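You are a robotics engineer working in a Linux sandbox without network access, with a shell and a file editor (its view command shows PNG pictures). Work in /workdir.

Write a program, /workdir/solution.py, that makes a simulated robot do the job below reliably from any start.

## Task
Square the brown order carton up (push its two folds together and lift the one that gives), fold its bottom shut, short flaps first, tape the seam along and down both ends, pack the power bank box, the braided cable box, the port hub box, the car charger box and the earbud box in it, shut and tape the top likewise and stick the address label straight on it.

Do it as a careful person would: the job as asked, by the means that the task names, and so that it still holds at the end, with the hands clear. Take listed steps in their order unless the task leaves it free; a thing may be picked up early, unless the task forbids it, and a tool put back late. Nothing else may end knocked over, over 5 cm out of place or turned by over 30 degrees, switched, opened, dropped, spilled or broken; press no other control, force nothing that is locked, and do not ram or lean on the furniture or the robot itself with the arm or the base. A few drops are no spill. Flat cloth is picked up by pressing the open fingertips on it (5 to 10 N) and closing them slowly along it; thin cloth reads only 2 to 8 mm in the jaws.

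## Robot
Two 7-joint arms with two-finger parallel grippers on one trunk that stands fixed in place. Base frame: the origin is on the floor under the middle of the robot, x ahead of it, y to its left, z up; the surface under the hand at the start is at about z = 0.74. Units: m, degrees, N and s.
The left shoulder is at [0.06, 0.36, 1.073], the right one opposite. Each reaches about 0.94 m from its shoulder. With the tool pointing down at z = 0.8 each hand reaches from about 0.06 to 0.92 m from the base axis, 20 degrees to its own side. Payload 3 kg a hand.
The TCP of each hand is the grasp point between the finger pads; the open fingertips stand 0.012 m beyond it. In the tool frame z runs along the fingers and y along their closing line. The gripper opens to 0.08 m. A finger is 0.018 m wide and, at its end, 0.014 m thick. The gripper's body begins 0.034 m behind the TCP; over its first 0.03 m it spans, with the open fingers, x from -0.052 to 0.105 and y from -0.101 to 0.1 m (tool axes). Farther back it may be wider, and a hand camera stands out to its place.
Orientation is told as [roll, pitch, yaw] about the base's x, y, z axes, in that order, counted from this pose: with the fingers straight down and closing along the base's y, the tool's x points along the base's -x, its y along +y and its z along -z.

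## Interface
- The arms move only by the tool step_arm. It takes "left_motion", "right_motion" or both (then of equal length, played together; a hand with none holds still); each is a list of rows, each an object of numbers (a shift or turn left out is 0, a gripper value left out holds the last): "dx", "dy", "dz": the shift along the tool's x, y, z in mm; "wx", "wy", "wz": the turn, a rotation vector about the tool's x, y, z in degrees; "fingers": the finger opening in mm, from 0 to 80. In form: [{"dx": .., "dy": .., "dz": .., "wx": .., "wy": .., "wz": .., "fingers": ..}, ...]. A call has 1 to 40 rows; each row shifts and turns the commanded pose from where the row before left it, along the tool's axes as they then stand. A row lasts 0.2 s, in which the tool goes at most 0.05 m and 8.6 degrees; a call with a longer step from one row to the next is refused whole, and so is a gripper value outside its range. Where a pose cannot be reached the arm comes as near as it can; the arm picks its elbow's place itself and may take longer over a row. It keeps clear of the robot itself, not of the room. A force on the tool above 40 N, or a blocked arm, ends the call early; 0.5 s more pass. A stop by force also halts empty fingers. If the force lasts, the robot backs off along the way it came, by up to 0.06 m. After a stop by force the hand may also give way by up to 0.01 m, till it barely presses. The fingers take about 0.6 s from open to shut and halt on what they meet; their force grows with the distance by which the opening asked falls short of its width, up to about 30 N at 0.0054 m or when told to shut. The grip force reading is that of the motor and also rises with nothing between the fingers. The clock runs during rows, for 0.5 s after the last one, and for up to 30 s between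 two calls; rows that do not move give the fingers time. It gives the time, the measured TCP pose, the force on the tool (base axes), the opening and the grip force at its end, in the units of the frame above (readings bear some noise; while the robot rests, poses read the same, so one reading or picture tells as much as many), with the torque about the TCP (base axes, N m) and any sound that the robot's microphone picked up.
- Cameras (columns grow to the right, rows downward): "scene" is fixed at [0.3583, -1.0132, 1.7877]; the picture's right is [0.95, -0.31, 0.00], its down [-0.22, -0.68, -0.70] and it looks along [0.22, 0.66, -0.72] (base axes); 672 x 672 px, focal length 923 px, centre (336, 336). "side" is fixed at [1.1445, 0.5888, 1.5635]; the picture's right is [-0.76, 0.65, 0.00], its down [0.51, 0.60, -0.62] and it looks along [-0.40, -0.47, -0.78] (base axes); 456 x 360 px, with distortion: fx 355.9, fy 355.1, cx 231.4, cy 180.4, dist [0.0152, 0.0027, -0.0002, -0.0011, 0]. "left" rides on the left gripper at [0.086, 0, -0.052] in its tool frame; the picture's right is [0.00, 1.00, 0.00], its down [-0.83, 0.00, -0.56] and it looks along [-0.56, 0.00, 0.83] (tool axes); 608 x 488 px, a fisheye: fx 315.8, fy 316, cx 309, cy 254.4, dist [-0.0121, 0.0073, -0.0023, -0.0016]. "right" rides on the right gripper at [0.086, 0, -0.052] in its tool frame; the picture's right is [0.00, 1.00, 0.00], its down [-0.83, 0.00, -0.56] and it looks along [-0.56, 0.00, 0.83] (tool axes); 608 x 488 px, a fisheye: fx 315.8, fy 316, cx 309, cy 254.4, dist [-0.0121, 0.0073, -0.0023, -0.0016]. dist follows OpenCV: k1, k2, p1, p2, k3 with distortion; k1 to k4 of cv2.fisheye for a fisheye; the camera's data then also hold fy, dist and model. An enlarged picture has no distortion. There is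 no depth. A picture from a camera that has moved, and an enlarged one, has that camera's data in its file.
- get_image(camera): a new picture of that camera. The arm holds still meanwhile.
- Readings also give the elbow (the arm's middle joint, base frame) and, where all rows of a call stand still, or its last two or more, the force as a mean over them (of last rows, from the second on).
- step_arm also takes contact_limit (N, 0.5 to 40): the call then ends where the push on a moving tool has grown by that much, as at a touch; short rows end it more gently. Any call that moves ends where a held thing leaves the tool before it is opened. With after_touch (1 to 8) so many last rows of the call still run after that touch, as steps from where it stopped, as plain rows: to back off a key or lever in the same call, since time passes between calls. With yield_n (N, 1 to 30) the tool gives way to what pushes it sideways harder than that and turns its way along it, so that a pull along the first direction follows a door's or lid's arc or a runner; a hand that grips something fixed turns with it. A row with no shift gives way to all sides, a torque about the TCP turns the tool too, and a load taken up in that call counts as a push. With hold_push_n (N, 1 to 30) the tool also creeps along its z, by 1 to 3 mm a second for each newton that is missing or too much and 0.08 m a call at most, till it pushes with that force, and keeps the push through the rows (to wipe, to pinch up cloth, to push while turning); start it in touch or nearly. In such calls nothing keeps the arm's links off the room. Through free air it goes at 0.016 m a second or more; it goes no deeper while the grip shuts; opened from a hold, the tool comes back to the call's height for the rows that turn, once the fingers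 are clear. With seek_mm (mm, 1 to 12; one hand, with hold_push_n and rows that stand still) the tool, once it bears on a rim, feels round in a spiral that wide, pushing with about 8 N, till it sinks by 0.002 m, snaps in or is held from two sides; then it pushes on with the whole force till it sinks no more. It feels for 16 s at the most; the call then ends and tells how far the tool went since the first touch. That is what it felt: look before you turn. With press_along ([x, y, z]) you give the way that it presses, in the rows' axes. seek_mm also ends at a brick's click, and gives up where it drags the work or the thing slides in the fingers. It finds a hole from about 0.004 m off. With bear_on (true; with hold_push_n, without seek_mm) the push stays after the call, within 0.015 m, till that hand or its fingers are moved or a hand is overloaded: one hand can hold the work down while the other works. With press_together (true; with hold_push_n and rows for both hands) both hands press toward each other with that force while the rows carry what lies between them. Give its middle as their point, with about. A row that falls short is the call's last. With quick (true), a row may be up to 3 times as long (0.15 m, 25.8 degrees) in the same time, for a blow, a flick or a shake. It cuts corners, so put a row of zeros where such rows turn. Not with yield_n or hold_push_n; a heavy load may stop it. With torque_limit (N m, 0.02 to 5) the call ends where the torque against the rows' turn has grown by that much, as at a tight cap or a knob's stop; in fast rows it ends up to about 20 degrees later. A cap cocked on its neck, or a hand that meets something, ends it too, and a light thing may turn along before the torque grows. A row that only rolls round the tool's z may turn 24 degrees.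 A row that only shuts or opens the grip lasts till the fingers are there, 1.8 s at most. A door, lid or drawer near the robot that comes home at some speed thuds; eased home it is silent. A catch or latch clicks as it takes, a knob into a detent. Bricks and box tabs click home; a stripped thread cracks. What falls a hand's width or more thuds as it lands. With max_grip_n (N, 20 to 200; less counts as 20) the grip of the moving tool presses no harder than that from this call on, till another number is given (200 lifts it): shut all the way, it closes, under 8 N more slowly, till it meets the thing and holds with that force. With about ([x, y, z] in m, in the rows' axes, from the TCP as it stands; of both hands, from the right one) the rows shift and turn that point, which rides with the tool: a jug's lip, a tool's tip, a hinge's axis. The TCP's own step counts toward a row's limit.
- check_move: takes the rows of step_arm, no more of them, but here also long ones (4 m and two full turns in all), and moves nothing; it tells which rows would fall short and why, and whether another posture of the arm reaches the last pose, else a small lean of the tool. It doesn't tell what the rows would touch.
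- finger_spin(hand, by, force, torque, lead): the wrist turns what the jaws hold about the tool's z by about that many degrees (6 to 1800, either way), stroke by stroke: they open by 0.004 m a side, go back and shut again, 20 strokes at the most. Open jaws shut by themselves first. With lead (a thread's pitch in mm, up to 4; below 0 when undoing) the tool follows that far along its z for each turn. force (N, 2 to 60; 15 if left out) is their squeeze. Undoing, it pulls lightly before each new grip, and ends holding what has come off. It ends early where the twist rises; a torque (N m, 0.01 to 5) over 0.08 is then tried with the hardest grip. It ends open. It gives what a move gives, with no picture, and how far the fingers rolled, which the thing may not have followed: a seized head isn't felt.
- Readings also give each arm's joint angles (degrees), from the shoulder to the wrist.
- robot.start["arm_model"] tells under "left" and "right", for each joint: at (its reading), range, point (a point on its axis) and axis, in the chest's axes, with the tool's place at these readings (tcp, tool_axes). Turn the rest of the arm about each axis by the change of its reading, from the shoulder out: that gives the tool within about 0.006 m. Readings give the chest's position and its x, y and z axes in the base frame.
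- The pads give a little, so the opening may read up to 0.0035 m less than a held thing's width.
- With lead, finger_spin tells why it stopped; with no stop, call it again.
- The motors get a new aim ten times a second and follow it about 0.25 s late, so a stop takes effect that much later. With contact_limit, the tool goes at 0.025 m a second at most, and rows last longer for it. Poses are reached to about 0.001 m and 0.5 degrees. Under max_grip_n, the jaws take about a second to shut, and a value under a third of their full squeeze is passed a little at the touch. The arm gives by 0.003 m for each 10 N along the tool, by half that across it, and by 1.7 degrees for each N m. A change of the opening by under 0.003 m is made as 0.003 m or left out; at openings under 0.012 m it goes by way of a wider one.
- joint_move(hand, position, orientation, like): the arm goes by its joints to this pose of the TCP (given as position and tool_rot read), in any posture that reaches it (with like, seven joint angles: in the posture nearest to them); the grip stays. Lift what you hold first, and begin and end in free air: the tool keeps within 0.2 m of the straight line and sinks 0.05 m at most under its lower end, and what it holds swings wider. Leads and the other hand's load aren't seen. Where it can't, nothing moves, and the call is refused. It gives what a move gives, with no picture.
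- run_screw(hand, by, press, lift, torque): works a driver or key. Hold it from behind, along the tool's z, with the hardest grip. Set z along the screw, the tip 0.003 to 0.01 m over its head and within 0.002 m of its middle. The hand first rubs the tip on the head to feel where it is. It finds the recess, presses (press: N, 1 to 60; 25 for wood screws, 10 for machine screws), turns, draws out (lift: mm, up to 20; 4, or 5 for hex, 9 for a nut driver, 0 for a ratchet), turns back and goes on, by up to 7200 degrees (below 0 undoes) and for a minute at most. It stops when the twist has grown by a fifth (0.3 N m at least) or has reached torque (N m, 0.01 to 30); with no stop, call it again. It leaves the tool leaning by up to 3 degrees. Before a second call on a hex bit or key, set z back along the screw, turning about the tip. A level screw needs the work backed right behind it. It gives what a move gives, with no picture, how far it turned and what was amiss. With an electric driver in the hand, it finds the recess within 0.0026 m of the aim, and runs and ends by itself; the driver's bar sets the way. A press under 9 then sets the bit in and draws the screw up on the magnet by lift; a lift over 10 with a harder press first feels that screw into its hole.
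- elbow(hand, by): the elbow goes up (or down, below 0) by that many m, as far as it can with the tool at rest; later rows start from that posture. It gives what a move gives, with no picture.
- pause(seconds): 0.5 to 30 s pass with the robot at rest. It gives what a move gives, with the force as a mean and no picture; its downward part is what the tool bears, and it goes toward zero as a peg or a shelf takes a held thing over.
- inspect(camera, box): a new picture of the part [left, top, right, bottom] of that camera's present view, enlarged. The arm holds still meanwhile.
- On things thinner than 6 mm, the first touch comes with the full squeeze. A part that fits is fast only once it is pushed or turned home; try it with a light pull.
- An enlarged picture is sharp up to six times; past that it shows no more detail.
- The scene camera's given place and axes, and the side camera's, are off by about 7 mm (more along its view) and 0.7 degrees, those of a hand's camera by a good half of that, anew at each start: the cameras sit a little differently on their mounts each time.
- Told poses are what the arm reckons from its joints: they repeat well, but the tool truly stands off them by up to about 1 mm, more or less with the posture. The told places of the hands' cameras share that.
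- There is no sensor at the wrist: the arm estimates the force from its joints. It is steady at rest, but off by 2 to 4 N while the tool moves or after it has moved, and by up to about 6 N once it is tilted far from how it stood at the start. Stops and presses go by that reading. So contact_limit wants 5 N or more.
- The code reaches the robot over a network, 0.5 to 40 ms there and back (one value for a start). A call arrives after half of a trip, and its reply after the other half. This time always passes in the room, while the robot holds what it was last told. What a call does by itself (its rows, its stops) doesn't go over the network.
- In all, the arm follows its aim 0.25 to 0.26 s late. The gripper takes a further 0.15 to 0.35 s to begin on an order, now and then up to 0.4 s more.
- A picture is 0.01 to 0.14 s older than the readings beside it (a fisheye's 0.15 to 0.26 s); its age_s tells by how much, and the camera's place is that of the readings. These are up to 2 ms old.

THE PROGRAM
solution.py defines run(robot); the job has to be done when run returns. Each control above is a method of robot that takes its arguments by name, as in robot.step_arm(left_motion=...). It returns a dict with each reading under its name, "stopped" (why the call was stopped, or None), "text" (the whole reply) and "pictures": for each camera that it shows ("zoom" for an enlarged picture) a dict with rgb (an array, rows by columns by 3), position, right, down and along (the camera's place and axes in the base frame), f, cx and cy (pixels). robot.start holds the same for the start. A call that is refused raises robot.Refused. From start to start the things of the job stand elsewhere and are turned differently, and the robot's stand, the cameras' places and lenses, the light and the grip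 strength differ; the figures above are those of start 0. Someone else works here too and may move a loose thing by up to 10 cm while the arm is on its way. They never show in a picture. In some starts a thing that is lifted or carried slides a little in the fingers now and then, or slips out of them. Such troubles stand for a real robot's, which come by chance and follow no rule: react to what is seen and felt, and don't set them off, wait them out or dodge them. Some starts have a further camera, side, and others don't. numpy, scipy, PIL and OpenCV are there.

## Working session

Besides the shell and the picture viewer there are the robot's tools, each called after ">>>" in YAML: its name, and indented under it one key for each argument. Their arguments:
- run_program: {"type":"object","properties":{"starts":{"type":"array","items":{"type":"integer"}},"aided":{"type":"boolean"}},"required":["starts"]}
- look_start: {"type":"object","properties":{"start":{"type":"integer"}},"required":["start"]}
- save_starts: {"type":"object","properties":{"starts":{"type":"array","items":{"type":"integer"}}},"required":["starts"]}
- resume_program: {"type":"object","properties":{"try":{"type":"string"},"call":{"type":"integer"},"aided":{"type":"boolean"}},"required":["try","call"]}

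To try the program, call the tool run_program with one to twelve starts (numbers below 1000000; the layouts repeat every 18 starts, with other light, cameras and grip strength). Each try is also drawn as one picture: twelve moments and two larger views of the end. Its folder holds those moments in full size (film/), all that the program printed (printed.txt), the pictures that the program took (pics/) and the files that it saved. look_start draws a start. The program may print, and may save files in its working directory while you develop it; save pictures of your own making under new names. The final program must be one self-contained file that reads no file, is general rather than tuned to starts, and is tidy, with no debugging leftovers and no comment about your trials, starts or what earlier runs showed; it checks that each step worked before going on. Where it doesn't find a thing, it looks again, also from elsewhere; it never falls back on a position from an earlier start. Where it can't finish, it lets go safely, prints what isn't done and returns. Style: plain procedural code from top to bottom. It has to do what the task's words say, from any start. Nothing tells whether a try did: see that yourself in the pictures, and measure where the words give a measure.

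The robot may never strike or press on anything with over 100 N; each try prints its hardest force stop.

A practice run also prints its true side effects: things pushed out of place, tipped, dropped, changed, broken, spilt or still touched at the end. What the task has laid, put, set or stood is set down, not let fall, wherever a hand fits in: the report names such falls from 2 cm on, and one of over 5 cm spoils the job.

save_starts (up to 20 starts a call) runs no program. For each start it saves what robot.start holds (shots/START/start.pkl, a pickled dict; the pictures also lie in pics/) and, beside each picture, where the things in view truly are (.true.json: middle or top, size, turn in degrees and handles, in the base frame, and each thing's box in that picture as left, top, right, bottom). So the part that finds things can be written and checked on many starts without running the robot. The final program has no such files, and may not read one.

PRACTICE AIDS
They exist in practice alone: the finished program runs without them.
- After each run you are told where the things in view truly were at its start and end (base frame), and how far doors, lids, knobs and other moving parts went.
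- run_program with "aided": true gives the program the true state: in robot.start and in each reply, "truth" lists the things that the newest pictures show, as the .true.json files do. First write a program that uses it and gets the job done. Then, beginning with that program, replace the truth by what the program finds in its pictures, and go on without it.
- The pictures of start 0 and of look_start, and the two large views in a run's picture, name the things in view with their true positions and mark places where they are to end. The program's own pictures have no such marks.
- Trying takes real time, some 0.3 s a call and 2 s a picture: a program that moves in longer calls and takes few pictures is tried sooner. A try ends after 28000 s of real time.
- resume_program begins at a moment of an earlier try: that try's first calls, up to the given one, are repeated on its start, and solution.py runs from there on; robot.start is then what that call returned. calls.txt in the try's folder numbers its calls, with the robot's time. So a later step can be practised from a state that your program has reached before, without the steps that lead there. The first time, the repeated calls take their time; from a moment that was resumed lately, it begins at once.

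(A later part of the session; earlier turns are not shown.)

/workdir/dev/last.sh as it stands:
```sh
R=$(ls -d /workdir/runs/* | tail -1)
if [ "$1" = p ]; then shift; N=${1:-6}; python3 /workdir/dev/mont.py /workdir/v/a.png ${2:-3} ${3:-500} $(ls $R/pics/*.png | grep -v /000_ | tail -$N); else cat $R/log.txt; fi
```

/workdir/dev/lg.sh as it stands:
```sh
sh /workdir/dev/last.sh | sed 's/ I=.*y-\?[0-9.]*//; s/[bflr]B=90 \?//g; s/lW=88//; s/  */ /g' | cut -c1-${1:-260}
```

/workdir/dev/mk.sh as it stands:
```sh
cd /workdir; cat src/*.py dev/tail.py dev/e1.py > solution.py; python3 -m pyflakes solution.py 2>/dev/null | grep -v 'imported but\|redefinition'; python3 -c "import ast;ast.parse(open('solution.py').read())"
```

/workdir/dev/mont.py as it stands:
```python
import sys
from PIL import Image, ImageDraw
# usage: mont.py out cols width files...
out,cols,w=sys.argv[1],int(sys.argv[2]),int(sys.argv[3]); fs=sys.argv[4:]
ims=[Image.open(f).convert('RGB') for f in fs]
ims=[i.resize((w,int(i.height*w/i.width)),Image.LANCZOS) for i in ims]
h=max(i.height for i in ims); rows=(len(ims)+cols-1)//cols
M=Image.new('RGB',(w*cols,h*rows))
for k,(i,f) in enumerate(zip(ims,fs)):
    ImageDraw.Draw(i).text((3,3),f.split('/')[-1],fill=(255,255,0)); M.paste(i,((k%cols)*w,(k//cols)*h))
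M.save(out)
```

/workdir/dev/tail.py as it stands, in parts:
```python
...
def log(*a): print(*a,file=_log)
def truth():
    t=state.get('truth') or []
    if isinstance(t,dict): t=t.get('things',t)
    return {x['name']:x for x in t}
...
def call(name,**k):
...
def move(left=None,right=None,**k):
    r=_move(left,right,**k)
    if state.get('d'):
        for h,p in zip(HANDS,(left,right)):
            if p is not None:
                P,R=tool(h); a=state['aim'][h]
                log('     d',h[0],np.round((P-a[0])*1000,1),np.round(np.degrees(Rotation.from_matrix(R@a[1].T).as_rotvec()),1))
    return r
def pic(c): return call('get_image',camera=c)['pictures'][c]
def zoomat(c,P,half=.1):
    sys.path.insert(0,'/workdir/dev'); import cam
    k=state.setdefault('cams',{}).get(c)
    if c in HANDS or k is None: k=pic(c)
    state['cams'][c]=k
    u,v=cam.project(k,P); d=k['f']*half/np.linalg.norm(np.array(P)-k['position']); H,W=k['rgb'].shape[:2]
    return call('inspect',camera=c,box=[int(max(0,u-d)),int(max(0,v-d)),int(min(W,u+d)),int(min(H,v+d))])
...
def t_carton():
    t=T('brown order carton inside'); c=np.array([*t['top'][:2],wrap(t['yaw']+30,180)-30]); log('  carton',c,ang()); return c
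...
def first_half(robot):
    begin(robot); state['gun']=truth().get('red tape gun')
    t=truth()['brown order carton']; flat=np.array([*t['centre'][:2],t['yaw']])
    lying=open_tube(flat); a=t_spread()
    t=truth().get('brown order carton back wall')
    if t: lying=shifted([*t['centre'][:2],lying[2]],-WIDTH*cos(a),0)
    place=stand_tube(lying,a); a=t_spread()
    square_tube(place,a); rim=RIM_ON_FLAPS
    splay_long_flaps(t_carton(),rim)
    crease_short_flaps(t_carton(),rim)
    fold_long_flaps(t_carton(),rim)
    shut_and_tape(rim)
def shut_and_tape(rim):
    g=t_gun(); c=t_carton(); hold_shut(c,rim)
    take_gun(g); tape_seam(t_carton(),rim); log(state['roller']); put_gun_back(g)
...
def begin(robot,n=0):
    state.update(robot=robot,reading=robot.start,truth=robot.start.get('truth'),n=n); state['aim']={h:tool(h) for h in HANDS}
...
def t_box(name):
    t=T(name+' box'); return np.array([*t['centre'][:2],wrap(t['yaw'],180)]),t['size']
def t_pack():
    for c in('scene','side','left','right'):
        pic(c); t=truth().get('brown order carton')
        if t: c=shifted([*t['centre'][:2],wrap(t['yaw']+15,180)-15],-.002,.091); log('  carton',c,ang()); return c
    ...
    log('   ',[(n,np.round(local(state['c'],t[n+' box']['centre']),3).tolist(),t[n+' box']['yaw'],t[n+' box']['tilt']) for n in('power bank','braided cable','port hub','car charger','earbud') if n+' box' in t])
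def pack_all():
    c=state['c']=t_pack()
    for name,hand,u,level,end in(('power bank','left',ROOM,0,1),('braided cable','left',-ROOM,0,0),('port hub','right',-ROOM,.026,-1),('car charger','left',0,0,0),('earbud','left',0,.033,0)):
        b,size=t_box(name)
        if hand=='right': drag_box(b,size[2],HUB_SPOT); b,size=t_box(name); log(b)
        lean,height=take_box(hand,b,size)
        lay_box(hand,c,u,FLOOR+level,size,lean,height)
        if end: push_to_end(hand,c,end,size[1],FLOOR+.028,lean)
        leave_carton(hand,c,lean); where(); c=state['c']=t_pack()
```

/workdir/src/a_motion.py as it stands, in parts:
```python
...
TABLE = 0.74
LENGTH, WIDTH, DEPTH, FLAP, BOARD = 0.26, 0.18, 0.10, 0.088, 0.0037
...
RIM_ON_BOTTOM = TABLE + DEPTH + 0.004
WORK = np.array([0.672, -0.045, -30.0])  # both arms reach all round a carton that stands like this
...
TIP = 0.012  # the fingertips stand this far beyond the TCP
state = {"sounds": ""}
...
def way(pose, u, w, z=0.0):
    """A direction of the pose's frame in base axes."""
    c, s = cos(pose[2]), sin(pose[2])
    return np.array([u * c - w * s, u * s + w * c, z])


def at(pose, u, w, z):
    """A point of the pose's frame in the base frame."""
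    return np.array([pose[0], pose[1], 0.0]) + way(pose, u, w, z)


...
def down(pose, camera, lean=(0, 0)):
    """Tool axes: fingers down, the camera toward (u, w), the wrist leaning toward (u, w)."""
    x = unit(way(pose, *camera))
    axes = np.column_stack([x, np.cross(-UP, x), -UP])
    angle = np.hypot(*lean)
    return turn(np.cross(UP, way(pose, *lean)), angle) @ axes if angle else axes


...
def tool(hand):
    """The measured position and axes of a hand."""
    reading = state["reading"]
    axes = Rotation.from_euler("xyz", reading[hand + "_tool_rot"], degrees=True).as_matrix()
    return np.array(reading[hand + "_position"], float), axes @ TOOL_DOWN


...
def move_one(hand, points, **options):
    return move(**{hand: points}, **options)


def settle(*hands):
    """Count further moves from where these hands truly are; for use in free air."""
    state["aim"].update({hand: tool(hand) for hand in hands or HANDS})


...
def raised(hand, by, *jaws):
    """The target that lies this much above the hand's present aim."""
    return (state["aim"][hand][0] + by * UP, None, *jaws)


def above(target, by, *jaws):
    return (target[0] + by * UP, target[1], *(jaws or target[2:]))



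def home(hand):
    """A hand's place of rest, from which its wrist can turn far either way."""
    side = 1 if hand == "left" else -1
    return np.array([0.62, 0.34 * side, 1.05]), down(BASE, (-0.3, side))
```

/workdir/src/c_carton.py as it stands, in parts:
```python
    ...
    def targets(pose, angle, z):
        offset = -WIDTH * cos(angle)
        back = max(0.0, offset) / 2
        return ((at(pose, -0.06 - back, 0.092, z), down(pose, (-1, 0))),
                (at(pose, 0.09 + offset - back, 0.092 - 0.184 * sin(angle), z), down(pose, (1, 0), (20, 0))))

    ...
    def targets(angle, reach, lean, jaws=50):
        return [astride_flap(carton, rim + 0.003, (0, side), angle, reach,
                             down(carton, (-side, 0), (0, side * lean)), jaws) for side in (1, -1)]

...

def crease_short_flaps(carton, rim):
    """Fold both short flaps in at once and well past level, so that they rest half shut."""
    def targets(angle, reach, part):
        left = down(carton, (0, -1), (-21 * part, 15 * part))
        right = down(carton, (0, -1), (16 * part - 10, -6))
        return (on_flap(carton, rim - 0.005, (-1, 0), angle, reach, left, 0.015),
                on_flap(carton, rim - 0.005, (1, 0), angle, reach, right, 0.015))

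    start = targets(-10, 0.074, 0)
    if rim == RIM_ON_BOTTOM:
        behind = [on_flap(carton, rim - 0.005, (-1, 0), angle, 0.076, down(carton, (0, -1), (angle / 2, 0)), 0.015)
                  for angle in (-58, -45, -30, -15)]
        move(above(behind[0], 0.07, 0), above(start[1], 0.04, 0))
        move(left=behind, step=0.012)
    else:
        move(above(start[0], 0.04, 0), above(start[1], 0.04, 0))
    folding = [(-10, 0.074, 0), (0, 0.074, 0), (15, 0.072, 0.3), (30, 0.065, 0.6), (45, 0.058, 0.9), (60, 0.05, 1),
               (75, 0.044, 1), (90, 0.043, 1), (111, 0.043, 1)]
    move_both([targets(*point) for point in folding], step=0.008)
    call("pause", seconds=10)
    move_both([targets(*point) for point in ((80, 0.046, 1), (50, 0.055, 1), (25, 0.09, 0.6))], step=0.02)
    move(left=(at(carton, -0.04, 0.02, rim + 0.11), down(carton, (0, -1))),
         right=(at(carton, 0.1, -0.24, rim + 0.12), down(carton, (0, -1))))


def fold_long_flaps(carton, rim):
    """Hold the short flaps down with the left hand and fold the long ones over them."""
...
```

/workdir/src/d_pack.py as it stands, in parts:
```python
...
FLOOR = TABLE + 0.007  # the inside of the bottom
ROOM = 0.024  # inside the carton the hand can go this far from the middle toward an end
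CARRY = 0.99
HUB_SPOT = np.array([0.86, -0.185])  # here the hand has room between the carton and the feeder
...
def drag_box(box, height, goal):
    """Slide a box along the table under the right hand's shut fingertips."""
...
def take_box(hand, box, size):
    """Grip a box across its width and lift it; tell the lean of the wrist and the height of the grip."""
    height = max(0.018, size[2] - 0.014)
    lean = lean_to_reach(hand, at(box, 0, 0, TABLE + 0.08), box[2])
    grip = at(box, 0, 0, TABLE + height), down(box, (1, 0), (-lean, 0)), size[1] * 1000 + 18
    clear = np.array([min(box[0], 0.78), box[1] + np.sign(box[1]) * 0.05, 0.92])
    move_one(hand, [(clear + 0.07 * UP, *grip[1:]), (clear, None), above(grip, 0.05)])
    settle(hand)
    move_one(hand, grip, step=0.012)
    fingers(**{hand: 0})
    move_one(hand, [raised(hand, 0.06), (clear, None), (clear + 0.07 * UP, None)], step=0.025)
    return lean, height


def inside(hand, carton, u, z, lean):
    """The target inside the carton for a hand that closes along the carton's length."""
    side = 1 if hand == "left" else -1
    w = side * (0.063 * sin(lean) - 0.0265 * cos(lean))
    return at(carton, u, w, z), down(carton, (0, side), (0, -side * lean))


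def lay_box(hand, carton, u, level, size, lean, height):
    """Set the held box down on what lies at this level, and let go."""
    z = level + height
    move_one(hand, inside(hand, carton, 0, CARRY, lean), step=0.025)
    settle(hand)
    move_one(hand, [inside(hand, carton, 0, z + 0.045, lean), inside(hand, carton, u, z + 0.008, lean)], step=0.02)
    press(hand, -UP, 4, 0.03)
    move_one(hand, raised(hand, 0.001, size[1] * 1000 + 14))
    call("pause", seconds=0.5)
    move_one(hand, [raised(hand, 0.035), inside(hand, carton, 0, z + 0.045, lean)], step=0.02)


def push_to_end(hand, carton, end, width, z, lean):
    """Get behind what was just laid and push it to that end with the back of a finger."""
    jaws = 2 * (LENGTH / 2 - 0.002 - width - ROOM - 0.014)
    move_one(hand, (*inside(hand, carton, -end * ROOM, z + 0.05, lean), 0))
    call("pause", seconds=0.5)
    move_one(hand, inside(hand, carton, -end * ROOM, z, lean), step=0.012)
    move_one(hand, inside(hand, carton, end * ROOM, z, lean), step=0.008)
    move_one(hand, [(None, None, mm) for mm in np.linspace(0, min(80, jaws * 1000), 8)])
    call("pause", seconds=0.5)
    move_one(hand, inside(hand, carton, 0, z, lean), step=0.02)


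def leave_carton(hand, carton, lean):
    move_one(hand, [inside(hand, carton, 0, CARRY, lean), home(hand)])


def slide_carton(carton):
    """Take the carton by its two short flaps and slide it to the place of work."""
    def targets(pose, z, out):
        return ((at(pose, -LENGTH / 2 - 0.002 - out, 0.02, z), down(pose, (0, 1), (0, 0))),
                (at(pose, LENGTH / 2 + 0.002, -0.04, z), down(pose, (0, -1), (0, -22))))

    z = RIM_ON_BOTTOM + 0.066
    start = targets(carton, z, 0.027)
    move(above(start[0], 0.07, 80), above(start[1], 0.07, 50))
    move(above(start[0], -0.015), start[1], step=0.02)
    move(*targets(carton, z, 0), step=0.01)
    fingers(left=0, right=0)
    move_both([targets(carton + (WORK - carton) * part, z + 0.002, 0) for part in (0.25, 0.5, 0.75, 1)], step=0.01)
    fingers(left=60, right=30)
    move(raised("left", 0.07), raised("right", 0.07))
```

>>> resume_program:
  try: "071_start11"
  call: 136
  aided: true

```text
start 11: the program ran to its end; ended at 414 s after 46 calls; force stops 1, the hardest at 40 N; side effects: order bank is still touched; braided cable box was let fall 3 cm into its place; picture: runs/072_start11/film.png
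truly, at the start (base frame, m): brown order carton middle [0.73, 0.09, 0.742], turned -90.0 degrees; power bank box middle [0.825, 0.285, 0.758], turned 1.0 degrees; brown order carton inside top [0.685, 0.09, 0.833], turned -90.0 degrees; braided cable box middle [0.83, 0.372, 0.753], turned -1.0 degrees; port hub box middle [0.81, -0.28, 0.754], turned 1.0 degrees; car charger box middle [0.68, 0.372, 0.758], turned -2.0 degrees; earbud box middle [0.685, 0.285, 0.759], turned 2.0 degrees; address label middle [0.815, -0.405, 0.815], turned -90.0 degrees; brown order carton left bottom flap middle [0.638, 0.13, 0.749], turned to 0.0 degrees (shut 90.0, open 0.0); brown order carton back bottom flap middle [0.634, -0.09, 0.752], turned to 0.0 degrees (shut 90.0, open 0.0); brown order carton right bottom flap middle [0.638, -0.13, 0.745], turned to -0.0 degrees (shut 90.0, open 0.0); brown order carton front bottom flap middle [0.634, 0.09, 0.742], turned to 0.0 degrees (shut 90.0, open 0.0); brown order carton back wall middle [0.73, -0.09, 0.752], turned to 178.0 degrees (shut 90.0, open 0.0); brown order carton left wall middle [0.73, 0.13, 0.749], turned to 2.0 degrees (shut 90.0, open 0.0); brown order carton back top flap middle [0.826, -0.09, 0.752], turned to 0.0 degrees (shut 90.0, open 0.0); red tape gun middle [0.646, -0.416, 0.769], turned 92.0 degrees
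truly, at the end (base frame, m): brown order carton middle [0.701, -0.064, 0.792], turned -179.0 degrees; power bank box middle [0.748, 0.019, 0.766], turned 93.0 degrees; brown order carton inside top [0.699, 0.028, 0.748], turned -179.0 degrees; braided cable box middle [0.679, 0.018, 0.758], turned 92.0 degrees; port hub box middle [0.906, -0.256, 0.754], turned 2.0 degrees; car charger box middle [0.68, 0.372, 0.758], turned -2.0 degrees; earbud box middle [0.685, 0.285, 0.759], turned 2.0 degrees; address label middle [0.815, -0.405, 0.815], turned -90.0 degrees; brown order carton front bottom flap middle [0.7, -0.018, 0.742], turned to 90.0 degrees (shut 90.0, open 0.0); brown order carton back bottom flap middle [0.694, 0.074, 0.742], turned to 90.0 degrees (shut 90.0, open 0.0); brown order carton right bottom flap middle [0.611, 0.028, 0.745], turned to 89.7 degrees (shut 90.0, open 0.0); brown order carton back wall middle [0.693, 0.12, 0.792], turned to 91.7 degrees (shut 90.0, open 0.0); brown order carton right wall middle [0.565, 0.026, 0.792], turned to 88.3 degrees (shut 90.0, open 0.0); brown order carton left bottom flap middle [0.783, 0.028, 0.745], turned to 89.7 degrees (shut 90.0, open 0.0); brown order carton front top flap middle [0.701, -0.092, 0.879], turned to -38.4 degrees (shut 90.0, open 0.0); brown order carton left wall middle [0.829, 0.03, 0.792], turned to 88.3 degrees (shut 90.0, open 0.0)
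truly, parts that move: brown order carton left bottom flap turns from 90 (shut) to 0 (open) degrees: 0 at the start, 0 to 89.7 on the way, 89.7 at the end; brown order carton back bottom flap turns from 90 (shut) to 0 (open) degrees: 0 at the start, 0 to 90 on the way, 90 at the end; brown order carton right bottom flap turns from 90 (shut) to 0 (open) degrees: -0 at the start, -0 to 89.7 on the way, 89.7 at the end; brown order carton front bottom flap turns from 90 (shut) to 0 (open) degrees: 0 at the start, 0 to 90 on the way, 90 at the end; brown order carton back wall turns from 90 (shut) to 0 (open) degrees: 178 at the start, 91.7 to 178 on the way, 91.7 at the end; brown order carton left wall turns from 90 (shut) to 0 (open) degrees: 2 at the start, 2 to 88.3 on the way, 88.3 at the end; brown order carton back top flap turns from 90 (shut) to 0 (open) degrees: 0 at the start, -70.2 to 1.1 on the way, -38.1 at the end; brown order carton front top flap turns from 90 (shut) to 0 (open) degrees: 0.5 at the start, -70.9 to 0.5 on the way, -38.4 at the end
```

```bash
cd /workdir && sh dev/lg.sh 400 | sed 's/bT=-3[789] fT=-3[789]//' | grep -v "press:.*w[0-9]* \(rT=-[34][0-9] \)\?$"
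```

```text
 carton [0.652 0.03 0. ]  
#138 splay:308 t341 L(1,0,1)w70 [0.5 0.03 0.961] q[-10, 9, 48, 129, -19, 39, -38] R(-0,-1,1)w70 [0.799 0.006 0.973] q[17, 48, 12, 67, -2, 45, -64]  
#139 splay:309 t342 L(0,2,0)w70 [0.5 0.03 0.911] q[-6, 16, 43, 130, -28, 34, -30] R(-1,-0,2)w70 [0.798 0.005 0.923] q[17, 51, 12, 69, -2, 40, -64]  
#140 splay:311 t345 L(1,-1,4)w49 [0.438 0.03 0.875] q[-9, 21, 48, 131, -14, 43, -40] R(-3,-1,5)w50 [0.837 0.006 0.914] q[18, 63, 11, 47, -3, 49, -66]  lT=-31 rT=-74
#141 splay:312 t349  lT=-31 rT=-74
#142 splay:313 t351 L(0,0,0)w50 [0.468 0.029 0.964] q[-12, 7, 51, 130, -8, 46, -44] R(1,1,-1)w50 [0.832 0.005 0.967] q[18, 58, 11, 50, -3, 52, -65]  lT=-15 rT=-40
#143 main:755 t354 L(0,1,1)w50 [0.619 0.341 1.049] q[-29, 3, 32, 117, -2, 59, -69] R(0,-0,1)w50 [ 0.62 -0.34 1.05] q[0, 3, 2, 117, 0, 59, -71]  lT=-15 rT=-40
 carton [0.6654 0.028 1. ]  lT=-15 rT=-40
#146 take_box:586 t359 L(1,2,2)w76  lT=-15 
#147 take_box:588 t360 L(-0,0,0)w76  lT=-15 
#148 take_box:589 t362 L(-0,0,0)w58  lT=-15 
#149 take_box:590 t364 L(1,-0,-2)w58  lT=-15 rT=-40
#150 lay_box:604 t368 L(0,0,-2)w58  lT=-15 rT=-40
#151 lay_box:606 t371 L(0,-0,-2)w58  lT=-15 rT=-40
#152 press:182 t371 L(1,0,-2)w58  lT=-15 rT=-40
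#153 press:182 t372 L(0,0,-2)w58  lT=-15 rT=-40
#154 press:182 t373 L(0,-1,-2)w58  lT=-15 rT=-40
#155 press:182 t374 L(0,0,-3)w58  lT=-15 rT=-40
#156 press:182 t374 L(-0,1,0)w58  lT=-15 rT=-40
#157 press:182 t375 L(0,0,1)w58  lT=-15 rT=-40
#158 press:182 t376 L(-1,1,3)w58  lT=-15 rT=-40
#159 lay_box:608 t377 L(1,0,-0)w72  lT=-15 rT=-40
#160 lay_box:609 t378  lT=-15 rT=-40
#161 lay_box:610 t379 L(-0,-1,0)w72  lT=-15 rT=-40
#162 push_to_en:616 t381 L(0,-0,-1)w0  lT=-15 rT=-40
#163 push_to_en:617 t382  lT=-15 rT=-40
#164 push_to_en:618 t383 L(0,-0,0)w0  lT=-15 rT=-40
#165 push_to_en:619 t385 L(-1,1,2)w0  lT=-15 rT=-40
#166 push_to_en:620 t388 L(2,-2,3)w63  lT=-15 rT=-40
#167 push_to_en:621 t389  lT=-15 rT=-40
#168 push_to_en:622 t390 L(1,-1,3)w63  lT=-15 rT=-40
#169 leave_cart:626 t394 L(-0,0,1)w64  lT=-15 rT=-40
 [('power bank', [0.08, -0.008, 0.765], 93.0, 0), ('braided cable', [0.171, 0.341, 0.753], -1.0, 0), ('port hub', [0.236, -0.288, 0.754], 2.0, 0), ('car charger', [0.021, 0.344, 0.758], -2.0, 0), ('earbud', [0.024, 0.257, 0.759], 2.0, 0)]
 carton [0.6934 0.029 1. ]  lT=-15 rT=-40
#173 take_box:586 t398 L(1,-0,-0)w68  lT=-15 rT=-40
#174 take_box:588 t400 L(-1,1,0)w68  lT=-15 rT=-40
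#175 take_box:589 t401 L(-0,1,0)w49  lT=-15 rT=-40
#176 take_box:590 t404 L(0,0,-0)w49  lT=-15 rT=-40
#177 lay_box:604 t408 L(0,-1,-0)w49  lT=-15 rT=-40
#178 lay_box:606 t411 L(0,6,28)w49  lT=-15 rT=-40
#179 press:182 t412 L(1,7,32)w49  lT=-15 rT=-40
#180 press:182 t413 L(1,6,34)w49  lT=-15 rT=-40
#181 lay_box:608 t414 L(-1,0,2)w53  lT=-15 rT=-40 ['stops so far: 1, the hardest at 40 N', 'stopped in row 1 (left hand): the force on the tool passed its limit at 40 N (the readings are from after the stop); the commanded pose is now the measured one']
FAILED a move fell short (stopped in row 1 (left hand): the force on the tool passed its limit at 40 N (the readings are from after the stop); the commanded pose is now the measured one)
```

```bash
cd /workdir && cat > dev/e1.py <<'EOF'
def main(robot):
    begin(robot,163); c=np.array([.6654,.028,1]); state['c']=c; state['q']=1
    lean=15; hand='left'; z=FLOOR+.028
    def see():
        pic('left'); t=truth(); log([(n,t[n].get('centre'),t[n].get('tilt'),t[n].get('yaw')) for n in('power bank box','brown order carton') if n in t])
    see()
    move_one(hand, inside(hand, c, -ROOM, z, lean), step=0.012); see()
    move_one(hand, inside(hand, c, 0, z, lean), step=0.008); see()
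    move_one(hand, inside(hand, c, ROOM, z, lean), step=0.008); see()
    move_one(hand, [(None, None, mm) for mm in np.linspace(0,30,4)]); see()
    move_one(hand, [(None, None, mm) for mm in np.linspace(30,64,4)]); see()
EOF
sh dev/mk.sh
```

```text
(no output)
```

>>> resume_program:
  try: "072_start11"
  call: 163
  aided: true

```text
start 11: the program ran to its end; ended at 389 s after 11 calls; force stops 0; side effects: none; picture: runs/073_start11/film.png
truly, at the start (base frame, m): brown order carton middle [0.73, 0.09, 0.742], turned -90.0 degrees; power bank box middle [0.825, 0.285, 0.758], turned 1.0 degrees; brown order carton inside top [0.685, 0.09, 0.833], turned -90.0 degrees; braided cable box middle [0.83, 0.372, 0.753], turned -1.0 degrees; port hub box middle [0.81, -0.28, 0.754], turned 1.0 degrees; car charger box middle [0.68, 0.372, 0.758], turned -2.0 degrees; earbud box middle [0.685, 0.285, 0.759], turned 2.0 degrees; address label middle [0.815, -0.405, 0.815], turned -90.0 degrees; brown order carton left bottom flap middle [0.638, 0.13, 0.749], turned to 0.0 degrees (shut 90.0, open 0.0); brown order carton back bottom flap middle [0.634, -0.09, 0.752], turned to 0.0 degrees (shut 90.0, open 0.0); brown order carton right bottom flap middle [0.638, -0.13, 0.745], turned to -0.0 degrees (shut 90.0, open 0.0); brown order carton front bottom flap middle [0.634, 0.09, 0.742], turned to 0.0 degrees (shut 90.0, open 0.0); brown order carton back wall middle [0.73, -0.09, 0.752], turned to 178.0 degrees (shut 90.0, open 0.0); brown order carton left wall middle [0.73, 0.13, 0.749], turned to 2.0 degrees (shut 90.0, open 0.0); brown order carton back top flap middle [0.826, -0.09, 0.752], turned to 0.0 degrees (shut 90.0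, open 0.0); red tape gun middle [0.646, -0.416, 0.769], turned 92.0 degrees
truly, at the end (base frame, m): brown order carton middle [0.708, -0.062, 0.792], turned -179.0 degrees; power bank box middle [0.768, 0.02, 0.765], turned 94.0 degrees; brown order carton inside top [0.707, 0.029, 0.748], turned -179.0 degrees; braided cable box middle [0.83, 0.372, 0.753], turned -1.0 degrees; port hub box middle [0.906, -0.256, 0.754], turned 2.0 degrees; car charger box middle [0.68, 0.372, 0.758], turned -2.0 degrees; earbud box middle [0.685, 0.285, 0.759], turned 2.0 degrees; address label middle [0.815, -0.405, 0.815], turned -90.0 degrees; brown order carton front bottom flap middle [0.708, -0.017, 0.742], turned to 90.0 degrees (shut 90.0, open 0.0); brown order carton back bottom flap middle [0.701, 0.076, 0.742], turned to 90.0 degrees (shut 90.0, open 0.0); brown order carton right bottom flap middle [0.618, 0.029, 0.745], turned to 89.7 degrees (shut 90.0, open 0.0); brown order carton back wall middle [0.701, 0.121, 0.792], turned to 91.7 degrees (shut 90.0, open 0.0); brown order carton left bottom flap middle [0.791, 0.029, 0.745], turned to 89.7 degrees (shut 90.0, open 0.0); brown order carton right wall middle [0.573, 0.028, 0.792], turned to 88.3 degrees (shut 90.0, open 0.0); brown order carton left wall middle [0.836, 0.031, 0.792], turned to 88.3 degrees (shut 90.0, open 0.0); brown order carton front top flap middle [0.709, -0.091, 0.879], turned to -38.5 degrees (shut 90.0, open 0.0)
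truly, parts that move: brown order carton left bottom flap turns from 90 (shut) to 0 (open) degrees: 0 at the start, 0 to 89.7 on the way, 89.7 at the end; brown order carton back bottom flap turns from 90 (shut) to 0 (open) degrees: 0 at the start, 0 to 90 on the way, 90 at the end; brown order carton right bottom flap turns from 90 (shut) to 0 (open) degrees: -0 at the start, -0 to 89.7 on the way, 89.7 at the end; brown order carton front bottom flap turns from 90 (shut) to 0 (open) degrees: 0 at the start, 0 to 90 on the way, 90 at the end; brown order carton back wall turns from 90 (shut) to 0 (open) degrees: 178 at the start, 91.7 to 178 on the way, 91.7 at the end; brown order carton left wall turns from 90 (shut) to 0 (open) degrees: 2 at the start, 2 to 88.3 on the way, 88.3 at the end; brown order carton back top flap turns from 90 (shut) to 0 (open) degrees: 0 at the start, -38.2 to 0 on the way, -38.2 at the end; brown order carton front top flap turns from 90 (shut) to 0 (open) degrees: -38.6 at the start, -38.6 to -38.5 on the way, -38.5 at the end
```

```bash
cd /workdir && sh dev/lg.sh 400 | sed 's/bT=-3[789] fT=-3[789]//'; sh dev/last.sh p 6 3 500
```

```text
[('power bank box', [0.689, 0.019, 0.764], 4, 91.0), ('brown order carton', [0.669, -0.063, 0.792], 90, -179.0)]
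#165 main:758 t383 L(0,0,0)w0 [0.642 0.018 0.776] q[13, 53, 24, 85, -38, 59, -33] fT=-38 
[('power bank box', [0.689, 0.019, 0.764], 4, 91.0), ('brown order carton', [0.669, -0.063, 0.792], 90, -179.0)]
#167 main:759 t384 L(-2,-1,1)w0 [0.666 0.019 0.776] q[14, 56, 24, 79, -38, 61, -36] fT=-38 
[('power bank box', [0.709, 0.02, 0.764], 4, 91.0), ('brown order carton', [0.689, -0.062, 0.792], 90, -179.0)]
#169 main:760 t386 L(-3,0,4)w0 [0.69 0.019 0.777] q[15, 60, 23, 71, -37, 64, -39] fT=-38 
[('power bank box', [0.734, 0.019, 0.766], 6, 91.0), ('brown order carton', [0.691, -0.062, 0.792], 90, -179.0)]
#171 main:761 t387 L(0,-1,-1)w30 [0.69 0.02 0.776] q[15, 60, 23, 71, -37, 64, -39] fT=-38 
[('power bank box', [0.753, 0.019, 0.765], 0, 92.0), ('brown order carton', [0.708, -0.062, 0.792], 90, -179.0)]
#173 main:762 t389 L(0,-1,-1)w64 [0.69 0.02 0.776] q[15, 60, 23, 71, -37, 64, -39] fT=-38 
[('power bank box', [0.768, 0.02, 0.765], 0, 94.0), ('brown order carton', [0.708, -0.062, 0.792], 90, -179.0)]
```

View /workdir/v/a.png

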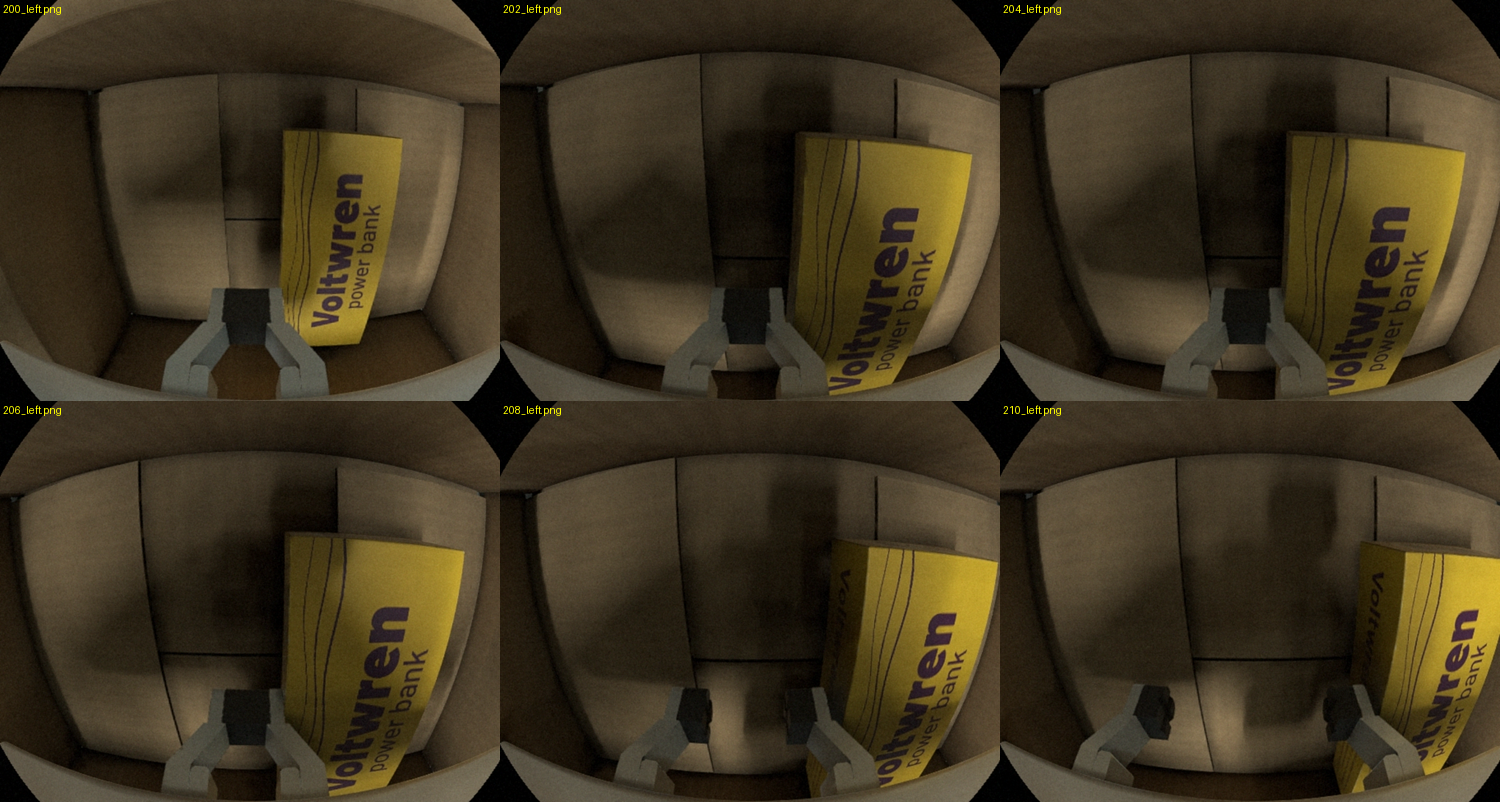

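```bash
cd /workdir && python3 - <<'EOF'
s=open('src/d_pack.py').read()
a=s.index("def lay_box("); b=s.index("def leave_carton")
s=s[:a]+'''def lay_box(hand, carton, u, level, size, lean, height):
    """Set the held box down on what lies at this level, and let go."""
    z = level + height
    move_one(hand, [inside(hand, carton, u, CARRY, lean), inside(hand, carton, u, max(z + 0.03, 0.83), lean)], step=0.025)
    settle(hand)
    move_one(hand, inside(hand, carton, u, z + 0.01, lean), step=0.005, touch=8) or \\
        move_one(hand, inside(hand, carton, u, z - 0.008, lean), step=0.002, touch=6)
    log('   gap',tool(hand)[0][2]-z)
    move_one(hand, (None, None, size[1] * 1000 + 12))
    call("pause", seconds=0.5)
    move_one(hand, raised(hand, 0.035), step=0.02)


def push_box(hand, carton, end, face, top, lean):
    """Get behind the box just laid and push it with the back of a finger until its side is at face."""
    z, jaws = top + 0.002, np.clip(face - ROOM - 0.014, 0, 0.04)
    move_one(hand, (*inside(hand, carton, -end * ROOM, z + 0.025, lean), 0))
    call("pause", seconds=0.5)
    move_one(hand, inside(hand, carton, -end * ROOM, z, lean), step=0.008)
    move_one(hand, inside(hand, carton, end * (face - jaws - 0.014), z, lean), step=0.008)
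    move_one(hand, [(None, None, mm) for mm in np.linspace(0, jaws * 2000, 6)])
    call("pause", seconds=0.5)
    move_one(hand, inside(hand, carton, 0, z + 0.02, lean), step=0.02)


def backstop(carton):
    """The right hand's target with a finger behind the carton's near end."""
    axes = down(carton, (0, -1), (0, -60))
    return at(carton, -LENGTH / 2 - 0.06, -WIDTH / 2 + 0.008, TABLE + 0.05) - TIP * axes[:, 2], axes, 80


'''+s[b:]
s=s.replace("height = max(0.018, size[2] - 0.014)","height = max(0.018, size[2] - 0.011)")
open('src/d_pack.py','w').write(s)
s=open('dev/tail.py').read()
a=s.index("def pack_all")
s=s[:a]+'''def pack_all(first=0):
    c=state['c']=t_pack()
    for name,hand,u,level,end,face in(('power bank','left',-ROOM,0,-1,.071),('braided cable','left',ROOM,0,1,.078),('port hub','right',ROOM,0,1,.027),('car charger','left',-.018,-.002,0,0),('earbud','left',-.013,.034,0,0))[first:]:
        b,size=t_box(name)
        if hand=='right': drag_box(b,size[2],HUB_SPOT); b,size=t_box(name); log(b)
        lean,height=take_box(hand,b,size)
        lay_box(hand,c,u,FLOOR+level,size,lean,height)
        if end<0:
            stop=backstop(c); aside=(stop[0]+way(c,-.02,-.08,.04),*stop[1:])
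            move(right=[above(aside,.08),aside]); move(right=stop,step=.02)
        if end: push_box(hand,c,end,face,FLOOR+size[2],lean)
        if end<0: move(right=[aside,above(aside,.08),home('right')])
        pic(hand); t=truth(); log([(n,t[n].get('centre'),t[n].get('tilt'),t[n].get('yaw')) for n in(name+' box','brown order carton') if n in t])
        leave_carton(hand,c,lean); c=state['c']=t_pack()
'''
open('dev/tail.py','w').write(s)
EOF
cat > dev/e1.py <<'EOF'
def main(robot):
    begin(robot,143)
    pack_all(); state['q']=1; c=state['c']
    zoomat('scene',at(c,0,0,.8),.2)
    slide_carton(c)
    t_pack()
EOF
sh dev/mk.sh
```

```text
(no output)
```

>>> resume_program:
  try: "072_start11"
  call: 143
  aided: true

```text
start 11: the program ran to its end; ended at 552 s after 117 calls; force stops 1, the hardest at 45 N; side effects: none; picture: runs/074_start11/film.png
truly, at the start (base frame, m): brown order carton middle [0.73, 0.09, 0.742], turned -90.0 degrees; power bank box middle [0.825, 0.285, 0.758], turned 1.0 degrees; brown order carton inside top [0.685, 0.09, 0.833], turned -90.0 degrees; braided cable box middle [0.83, 0.372, 0.753], turned -1.0 degrees; port hub box middle [0.81, -0.28, 0.754], turned 1.0 degrees; car charger box middle [0.68, 0.372, 0.758], turned -2.0 degrees; earbud box middle [0.685, 0.285, 0.759], turned 2.0 degrees; address label middle [0.815, -0.405, 0.815], turned -90.0 degrees; brown order carton left bottom flap middle [0.638, 0.13, 0.749], turned to 0.0 degrees (shut 90.0, open 0.0); brown order carton back bottom flap middle [0.634, -0.09, 0.752], turned to 0.0 degrees (shut 90.0, open 0.0); brown order carton right bottom flap middle [0.638, -0.13, 0.745], turned to -0.0 degrees (shut 90.0, open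 0.0); brown order carton front bottom flap middle [0.634, 0.09, 0.742], turned to 0.0 degrees (shut 90.0, open 0.0); brown order carton back wall middle [0.73, -0.09, 0.752], turned to 178.0 degrees (shut 90.0, open 0.0); brown order carton left wall middle [0.73, 0.13, 0.749], turned to 2.0 degrees (shut 90.0, open 0.0); brown order carton back top flap middle [0.826, -0.09, 0.752], turned to 0.0 degrees (shut 90.0, open 0.0); red tape gun middle [0.646, -0.416, 0.769], turned 92.0 degrees
truly, at the end (base frame, m): brown order carton middle [0.626, -0.125, 0.792], turned 149.0 degrees; power bank box middle [0.582, -0.003, 0.765], turned 59.0 degrees; brown order carton inside top [0.673, -0.046, 0.748], turned 149.0 degrees; braided cable box middle [0.756, -0.108, 0.76], turned 61.0 degrees; port hub box middle [0.716, -0.075, 0.761], turned -119.0 degrees; car charger box middle [0.651, -0.045, 0.761], turned 60.0 degrees; earbud box middle [0.655, -0.047, 0.798], turned 60.0 degrees; address label middle [0.815, -0.405, 0.815], turned -90.0 degrees; brown order carton right top flap middle [0.549, 0.027, 0.884], turned to -12.8 degrees (shut 90.0, open 0.0); brown order carton left top flap middle [0.795, -0.118, 0.883], turned to -14.8 degrees (shut 90.0, open 0.0); brown order carton right wall middle [0.558, 0.023, 0.792], turned to 88.3 degrees (shut 90.0, open 0.0); brown order carton back top flap middle [0.73, 0.059, 0.879], turned to -37.2 degrees (shut 90.0, open 0.0); brown order carton front top flap middle [0.614, -0.145, 0.883], turned to -30.0 degrees (shut 90.0, open 0.0); brown order carton left wall middle [0.784, -0.113, 0.792], turned to 88.3 degrees (shut 90.0, open 0.0); brown order carton back wall middle [0.716, 0.035, 0.792], turned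 to 91.7 degrees (shut 90.0, open 0.0); brown order carton right bottom flap middle [0.598, 0.0, 0.745], turned to 89.7 degrees (shut 90.0, open 0.0)
truly, parts that move: brown order carton left bottom flap turns from 90 (shut) to 0 (open) degrees: 0 at the start, 0 to 89.7 on the way, 89.7 at the end; brown order carton back bottom flap turns from 90 (shut) to 0 (open) degrees: 0 at the start, 0 to 90 on the way, 90 at the end; brown order carton right bottom flap turns from 90 (shut) to 0 (open) degrees: -0 at the start, -0 to 89.7 on the way, 89.7 at the end; brown order carton front bottom flap turns from 90 (shut) to 0 (open) degrees: 0 at the start, 0 to 90 on the way, 90 at the end; brown order carton back wall turns from 90 (shut) to 0 (open) degrees: 178 at the start, 91.7 to 178 on the way, 91.7 at the end; brown order carton left wall turns from 90 (shut) to 0 (open) degrees: 2 at the start, 2 to 88.3 on the way, 88.3 at the end; brown order carton back top flap turns from 90 (shut) to 0 (open) degrees: 0 at the start, -38.2 to 0 on the way, -37.2 at the end; brown order carton front top flap turns from 90 (shut) to 0 (open) degrees: -38.6 at the start, -38.6 to -21.3 on the way, -30 at the end
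```

```bash
cd /workdir && sh dev/lg.sh 400 | sed 's/bT=-3[789]//; s/fT=-3[789]//; s/lT=-15//; s/rT=-40//; s/(the readings.*//;s/  */ /g' | grep -v "t[0-9]* $"
```

```text
 carton [0.6654 0.028 1. ] 
#146 take_box:586 t359 L(1,2,2)w76 
#147 take_box:588 t360 L(-0,-0,0)w76 
#148 take_box:589 t362 L(0,1,1)w58 
#149 take_box:590 t366 L(0,0,-1)w58 
#150 lay_box:604 t371 L(1,0,-2)w58 
#151 lay_box:606 t373 L(1,-1,-2)w58 
#152 lay_box:607 t375 L(1,-1,-2)w58 as much as was asked; the commanded pose now lies on the row's line, as far along as the tool got"]
 gap -0.00029999999999996696
#153 lay_box:609 t376 L(0,-1,-1)w70 
#155 lay_box:611 t378 L(0,1,-1)w70 
#156 pack_all:759 t381 R(-2,1,2)w80 
#157 pack_all:759 t382 R(-2,-1,2)w80 
#158 push_box:617 t384 L(0,-0,0)w0 
#160 push_box:619 t386 L(1,-1,0)w0 
#161 push_box:620 t388 L(-0,-1,-0)w0 
#162 push_box:621 t390 L(1,-1,-0)w66 
#164 push_box:623 t392 L(-0,-1,-0)w66 
#165 pack_all:761 t395 R(-1,1,1)w80 
[('power bank box', [0.565, 0.018, 0.765], 0, 91.0), ('brown order carton', [0.665, -0.063, 0.792], 90, -179.0)]
#167 leave_cart:633 t398 L(1,-0,-0)w66 
 carton [0.6614 0.028 1. ] 
#170 take_box:586 t403 L(1,0,1)w69 
#171 take_box:588 t405 L(-1,0,2)w69 
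#172 take_box:589 t406 L(-0,1,1)w49 
#173 take_box:590 t409 L(-0,0,0)w49 
#174 lay_box:604 t414 L(-1,-1,-0)w49 
#175 lay_box:606 t417 L(0,-1,-1)w49 
#176 lay_box:607 t419 L(1,-2,0)w49 as much as was asked; the commanded pose now lies on the row's line, as far along as the tool got"]
 gap -0.00029999999999996696
#177 lay_box:609 t420 L(1,-1,0)w62 
#179 lay_box:611 t422 L(0,-0,-0)w62 
#180 push_box:617 t424 L(2,-0,-0)w0 
#182 push_box:619 t426 L(-0,0,1)w0 
#183 push_box:620 t428 L(-0,-1,-0)w0 
#184 push_box:621 t430 L(-0,-0,-0)w80 
#186 push_box:623 t432 L(1,-1,-0)w80 
[('braided cable box', [0.764, 0.02, 0.76], 0, 91.0), ('brown order carton', [0.665, -0.063, 0.792], 90, -179.0)]
#188 leave_cart:633 t435 L(1,-1,1)w80 
 carton [0.6614 0.028 1. ] 
#191 drag_box:574 t438 R(1,-1,0)w0 
#192 press:182 t439 R(1,-0,1)w0 
#193 press:182 t440 R(0,-1,0)w0 
#194 press:182 t440 R(-0,0,1)w0 
#195 press:182 t441 R(-0,-0,0)w0 
#196 press:182 t442 R(-0,-1,2)w0 
#197 press:182 t442 R(-2,-2,5)w0 
#198 press:182 t443 R(1,-1,6)w0 
#199 press:182 t444 R(-1,-1,8)w0 
#200 drag_box:576 t447 R(1,-2,9)w0 fT=-21 
#201 drag_box:577 t448 R(0,1,1)w0 fT=-30 
[ 0.861 -0.187 -6. ]
#203 take_box:586 t453 R(-1,0,1)w70 fT=-30 
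#204 take_box:588 t455 R(0,-1,2)w70 fT=-30 
#205 take_box:589 t457 R(0,-1,1)w51 fT=-30 
#206 take_box:590 t460 R(-2,0,1)w51 fT=-30 
#207 lay_box:604 t464 R(0,2,0)w51 fT=-30 
#208 lay_box:606 t467 R(-1,2,1)w51 fT=-30 
#209 lay_box:607 t469 R(-1,2,0)w51 fT=-30 as much as was asked; the commanded pose now lies on the row's line, as far along as the tool got"]
 gap -0.000500000000000056
#210 lay_box:609 t471 R(-1,2,0)w64 fT=-30 
#211 lay_box:610 t472 fT=-30 
#212 lay_box:611 t473 R(-2,-0,-0)w64 fT=-30 
#213 push_box:617 t474 R(1,0,-0)w0 fT=-30 
#214 push_box:618 t475 fT=-30 
#215 push_box:619 t476 R(-1,0,0)w0 fT=-30 
#216 push_box:620 t478 R(-3,-1,1)w0 fT=-30 
#217 push_box:621 t480 R(-3,-1,1)w0 fT=-30 
#218 push_box:622 t481 fT=-30 
#219 push_box:623 t482 R(-1,1,-1)w0 fT=-30 
[('port hub box', [0.713, 0.039, 0.761], 0, -88.0), ('brown order carton', [0.663, -0.051, 0.792], 90, -179.0)]
#221 leave_cart:633 t485 R(-3,1,0)w0 fT=-30 
 carton [0.6594 0.04 1. ] fT=-30 
#224 take_box:586 t490 L(-0,-0,1)w63 fT=-30 
#225 take_box:588 t491 L(2,-0,-0)w63 fT=-30 
#226 take_box:589 t493 L(1,0,-1)w44 fT=-30 
#227 take_box:590 t495 L(0,1,1)w44 fT=-30 
#228 lay_box:604 t500 L(0,-0,-1)w44 fT=-30 
#229 lay_box:606 t503 L(1,1,-1)w44 fT=-30 
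#230 lay_box:607 t506 L(0,0,1)w44 fT=-30 as much as was asked; the commanded pose now lies on the row's line, as far along as the tool got"]
 gap -0.0021999999999999797
#231 lay_box:609 t507 L(0,-0,1)w56 fT=-30 
#232 lay_box:610 t508 fT=-30 
#233 lay_box:611 t508 L(1,-1,0)w57 fT=-30 
[('car charger box', [0.642, 0.03, 0.762], 0, 92.0), ('brown order carton', [0.663, -0.051, 0.792], 90, -179.0)]
#235 leave_cart:633 t512 L(1,1,0)w57 fT=-30 
 carton [0.6594 0.04 1. ] fT=-30 
#238 take_box:586 t517 L(1,1,1)w74 
#239 take_box:588 t519 L(1,0,1)w74 
#240 take_box:589 t521 L(1,0,0)w55 
#241 take_box:590 t524 L(0,0,-0)w55 fT=-30 
#242 lay_box:604 t529 L(2,-1,-0)w55 fT=-30 
#243 lay_box:606 t530 L(1,1,-2)w55 fT=-30 
#244 lay_box:607 t532 L(1,-2,0)w55 fT=-30 as much as was asked; the commanded pose now lies on the row's line, as far along as the tool got"]
 gap -0.0015000000000000568
#245 lay_box:609 t534 L(1,-2,-0)w68 fT=-30 
#246 lay_box:610 t534 fT=-30 
#247 lay_box:611 t535 L(0,-2,-2)w68 fT=-30 
[('earbud box', [0.646, 0.031, 0.798], 0, 91.0), ('brown order carton', [0.663, -0.051, 0.792], 90, -179.0)]
#249 leave_cart:633 t538 L(-0,1,-0)w68 fT=-30 
 carton [0.6594 0.04 1. ] fT=-30 
#253 slide_cart:644 t542 L(1,1,-1)w80 [0.5 0.058 0.98 ] q[18, 4, 15, 127, -1, 48, -53] R(-0,-1,-0)w50 [0.791 0.001 0.98 ] q[13, 56, 17, 50, 6, 66, -70] fT=-30 
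#254 slide_cart:645 t543 L(0,-0,1)w80 [0.5 0.058 0.895] q[19, 13, 15, 130, -5, 36, -50] R(9,3,33)w53 [0.8 0.001 0.935] q[13, 58, 17, 54, 6, 57, -73] fT=-30 lT=-22 
#255 slide_cart:646 t545 L(-1,0,-1)w80 [0.526 0.058 0.91 ] q[18, 14, 14, 125, -5, 40, -52] R(9,2,33)w53 [0.8 0.001 0.935] q[13, 57, 17, 55, 6, 57, -73] fT=-30 lT=-22 rT=-26
#256 slide_cart:647 t546 L(-0,1,-0)w3 [0.527 0.06 0.911] q[18, 14, 14, 125, -5, 40, -52] R(-3,1,4)w1 [0.8 0.001 0.942] q[13, 57, 17, 54, 6, 58, -73] fT=-30 lT=-13 ['stops so far: 1, the hardest at 45 N', 'stopped in row 1 (right hand): the force on the tool passed its limit at 45 N 
#257 slide_cart:648 t549 L(1,0,-4)w3 [0.567 0.04 0.911] q[14, 21, 18, 115, -9, 44, -81] R(-1,2,4)w16 [ 0.774 -0.147 0.941] q[3, 35, 12, 94, 14, 33, -58] fT=-30 ['stops so far: 1, the hardest at 45 N']
#258 slide_cart:649 t551 L(1,1,-1)w60 [0.567 0.039 0.912] q[14, 21, 18, 115, -9, 44, -81] R(-2,0,4)w30 [ 0.774 -0.147 0.94 ] q[3, 35, 12, 94, 14, 33, -58] fT=-30 lT=-16 rT=-13 ['stops so far: 1, the hardest at 45 N']
#259 slide_cart:650 t552 L(0,0,0)w60 [0.567 0.04 0.982] q[13, 15, 19, 113, -6, 52, -83] R(0,-0,1)w30 [ 0.77 -0.147 1.009] q[3, 29, 12, 93, 14, 40, -55] fT=-30 rT=-13 ['stops so far: 1, the hardest at 45 N']
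 carton [ 0.6712 -0.046 -31. ] fT=-30 rT=-13
```

```bash
cd /workdir && python3 - <<'EOF'
s=open('src/c_carton.py').read()
a=s.index("    start = targets(-10, 0.074, 0)\n    if rim"); b=s.index("    folding = [(-10")
s=s[:a]+'''    start = targets(outward, 0.074, 0)
    move(above(start[0], 0.04, 0), above(start[1], 0.04, 0))
'''+s[b:]
s=s.replace("def crease_short_flaps(carton, rim):","def crease_short_flaps(carton, rim, outward):").replace("folding = [(-10, 0.074, 0),","folding = [(outward, 0.074, 0),")
open('src/c_carton.py','w').write(s)
s=open('src/d_pack.py').read()
s=s.replace("(at(pose, LENGTH / 2 + 0.002, -0.04, z)","(at(pose, LENGTH / 2 + 0.002 + out / 2, -0.04, z)").replace("above(start[1], 0.07, 50)","above(start[1], 0.07, 80)")
open('src/d_pack.py','w').write(s)
s=open('dev/tail.py').read()
s=s.replace("crease_short_flaps(t_carton(),rim)","crease_short_flaps(t_carton(),rim,-10)")
s=s.replace("def shut_and_tape(rim):","def shut_and_tape(rim):\n    t_carton=globals()['t_carton'] if rim>.9 else t_pack")
open('dev/tail.py','w').write(s)
EOF
cat > dev/e1.py <<'EOF'
def main(robot):
    begin(robot,249); rim=RIM_ON_BOTTOM; state['gun']=dict(centre=[.646,-.404],yaw=92)
    slide_carton(t_pack())
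    state['q']=1
    move(left=(at(WORK,-.16,.02,1.0),down(WORK,(-1,0))))
    crease_short_flaps(t_pack(),rim,-28)
    fold_long_flaps(t_pack(),rim)
    shut_and_tape(rim)
    move(home('left'),home('right')); zoomat('scene',at(WORK,0,0,.85),.2)
EOF
sh dev/mk.sh
```

```text
(no output)
```

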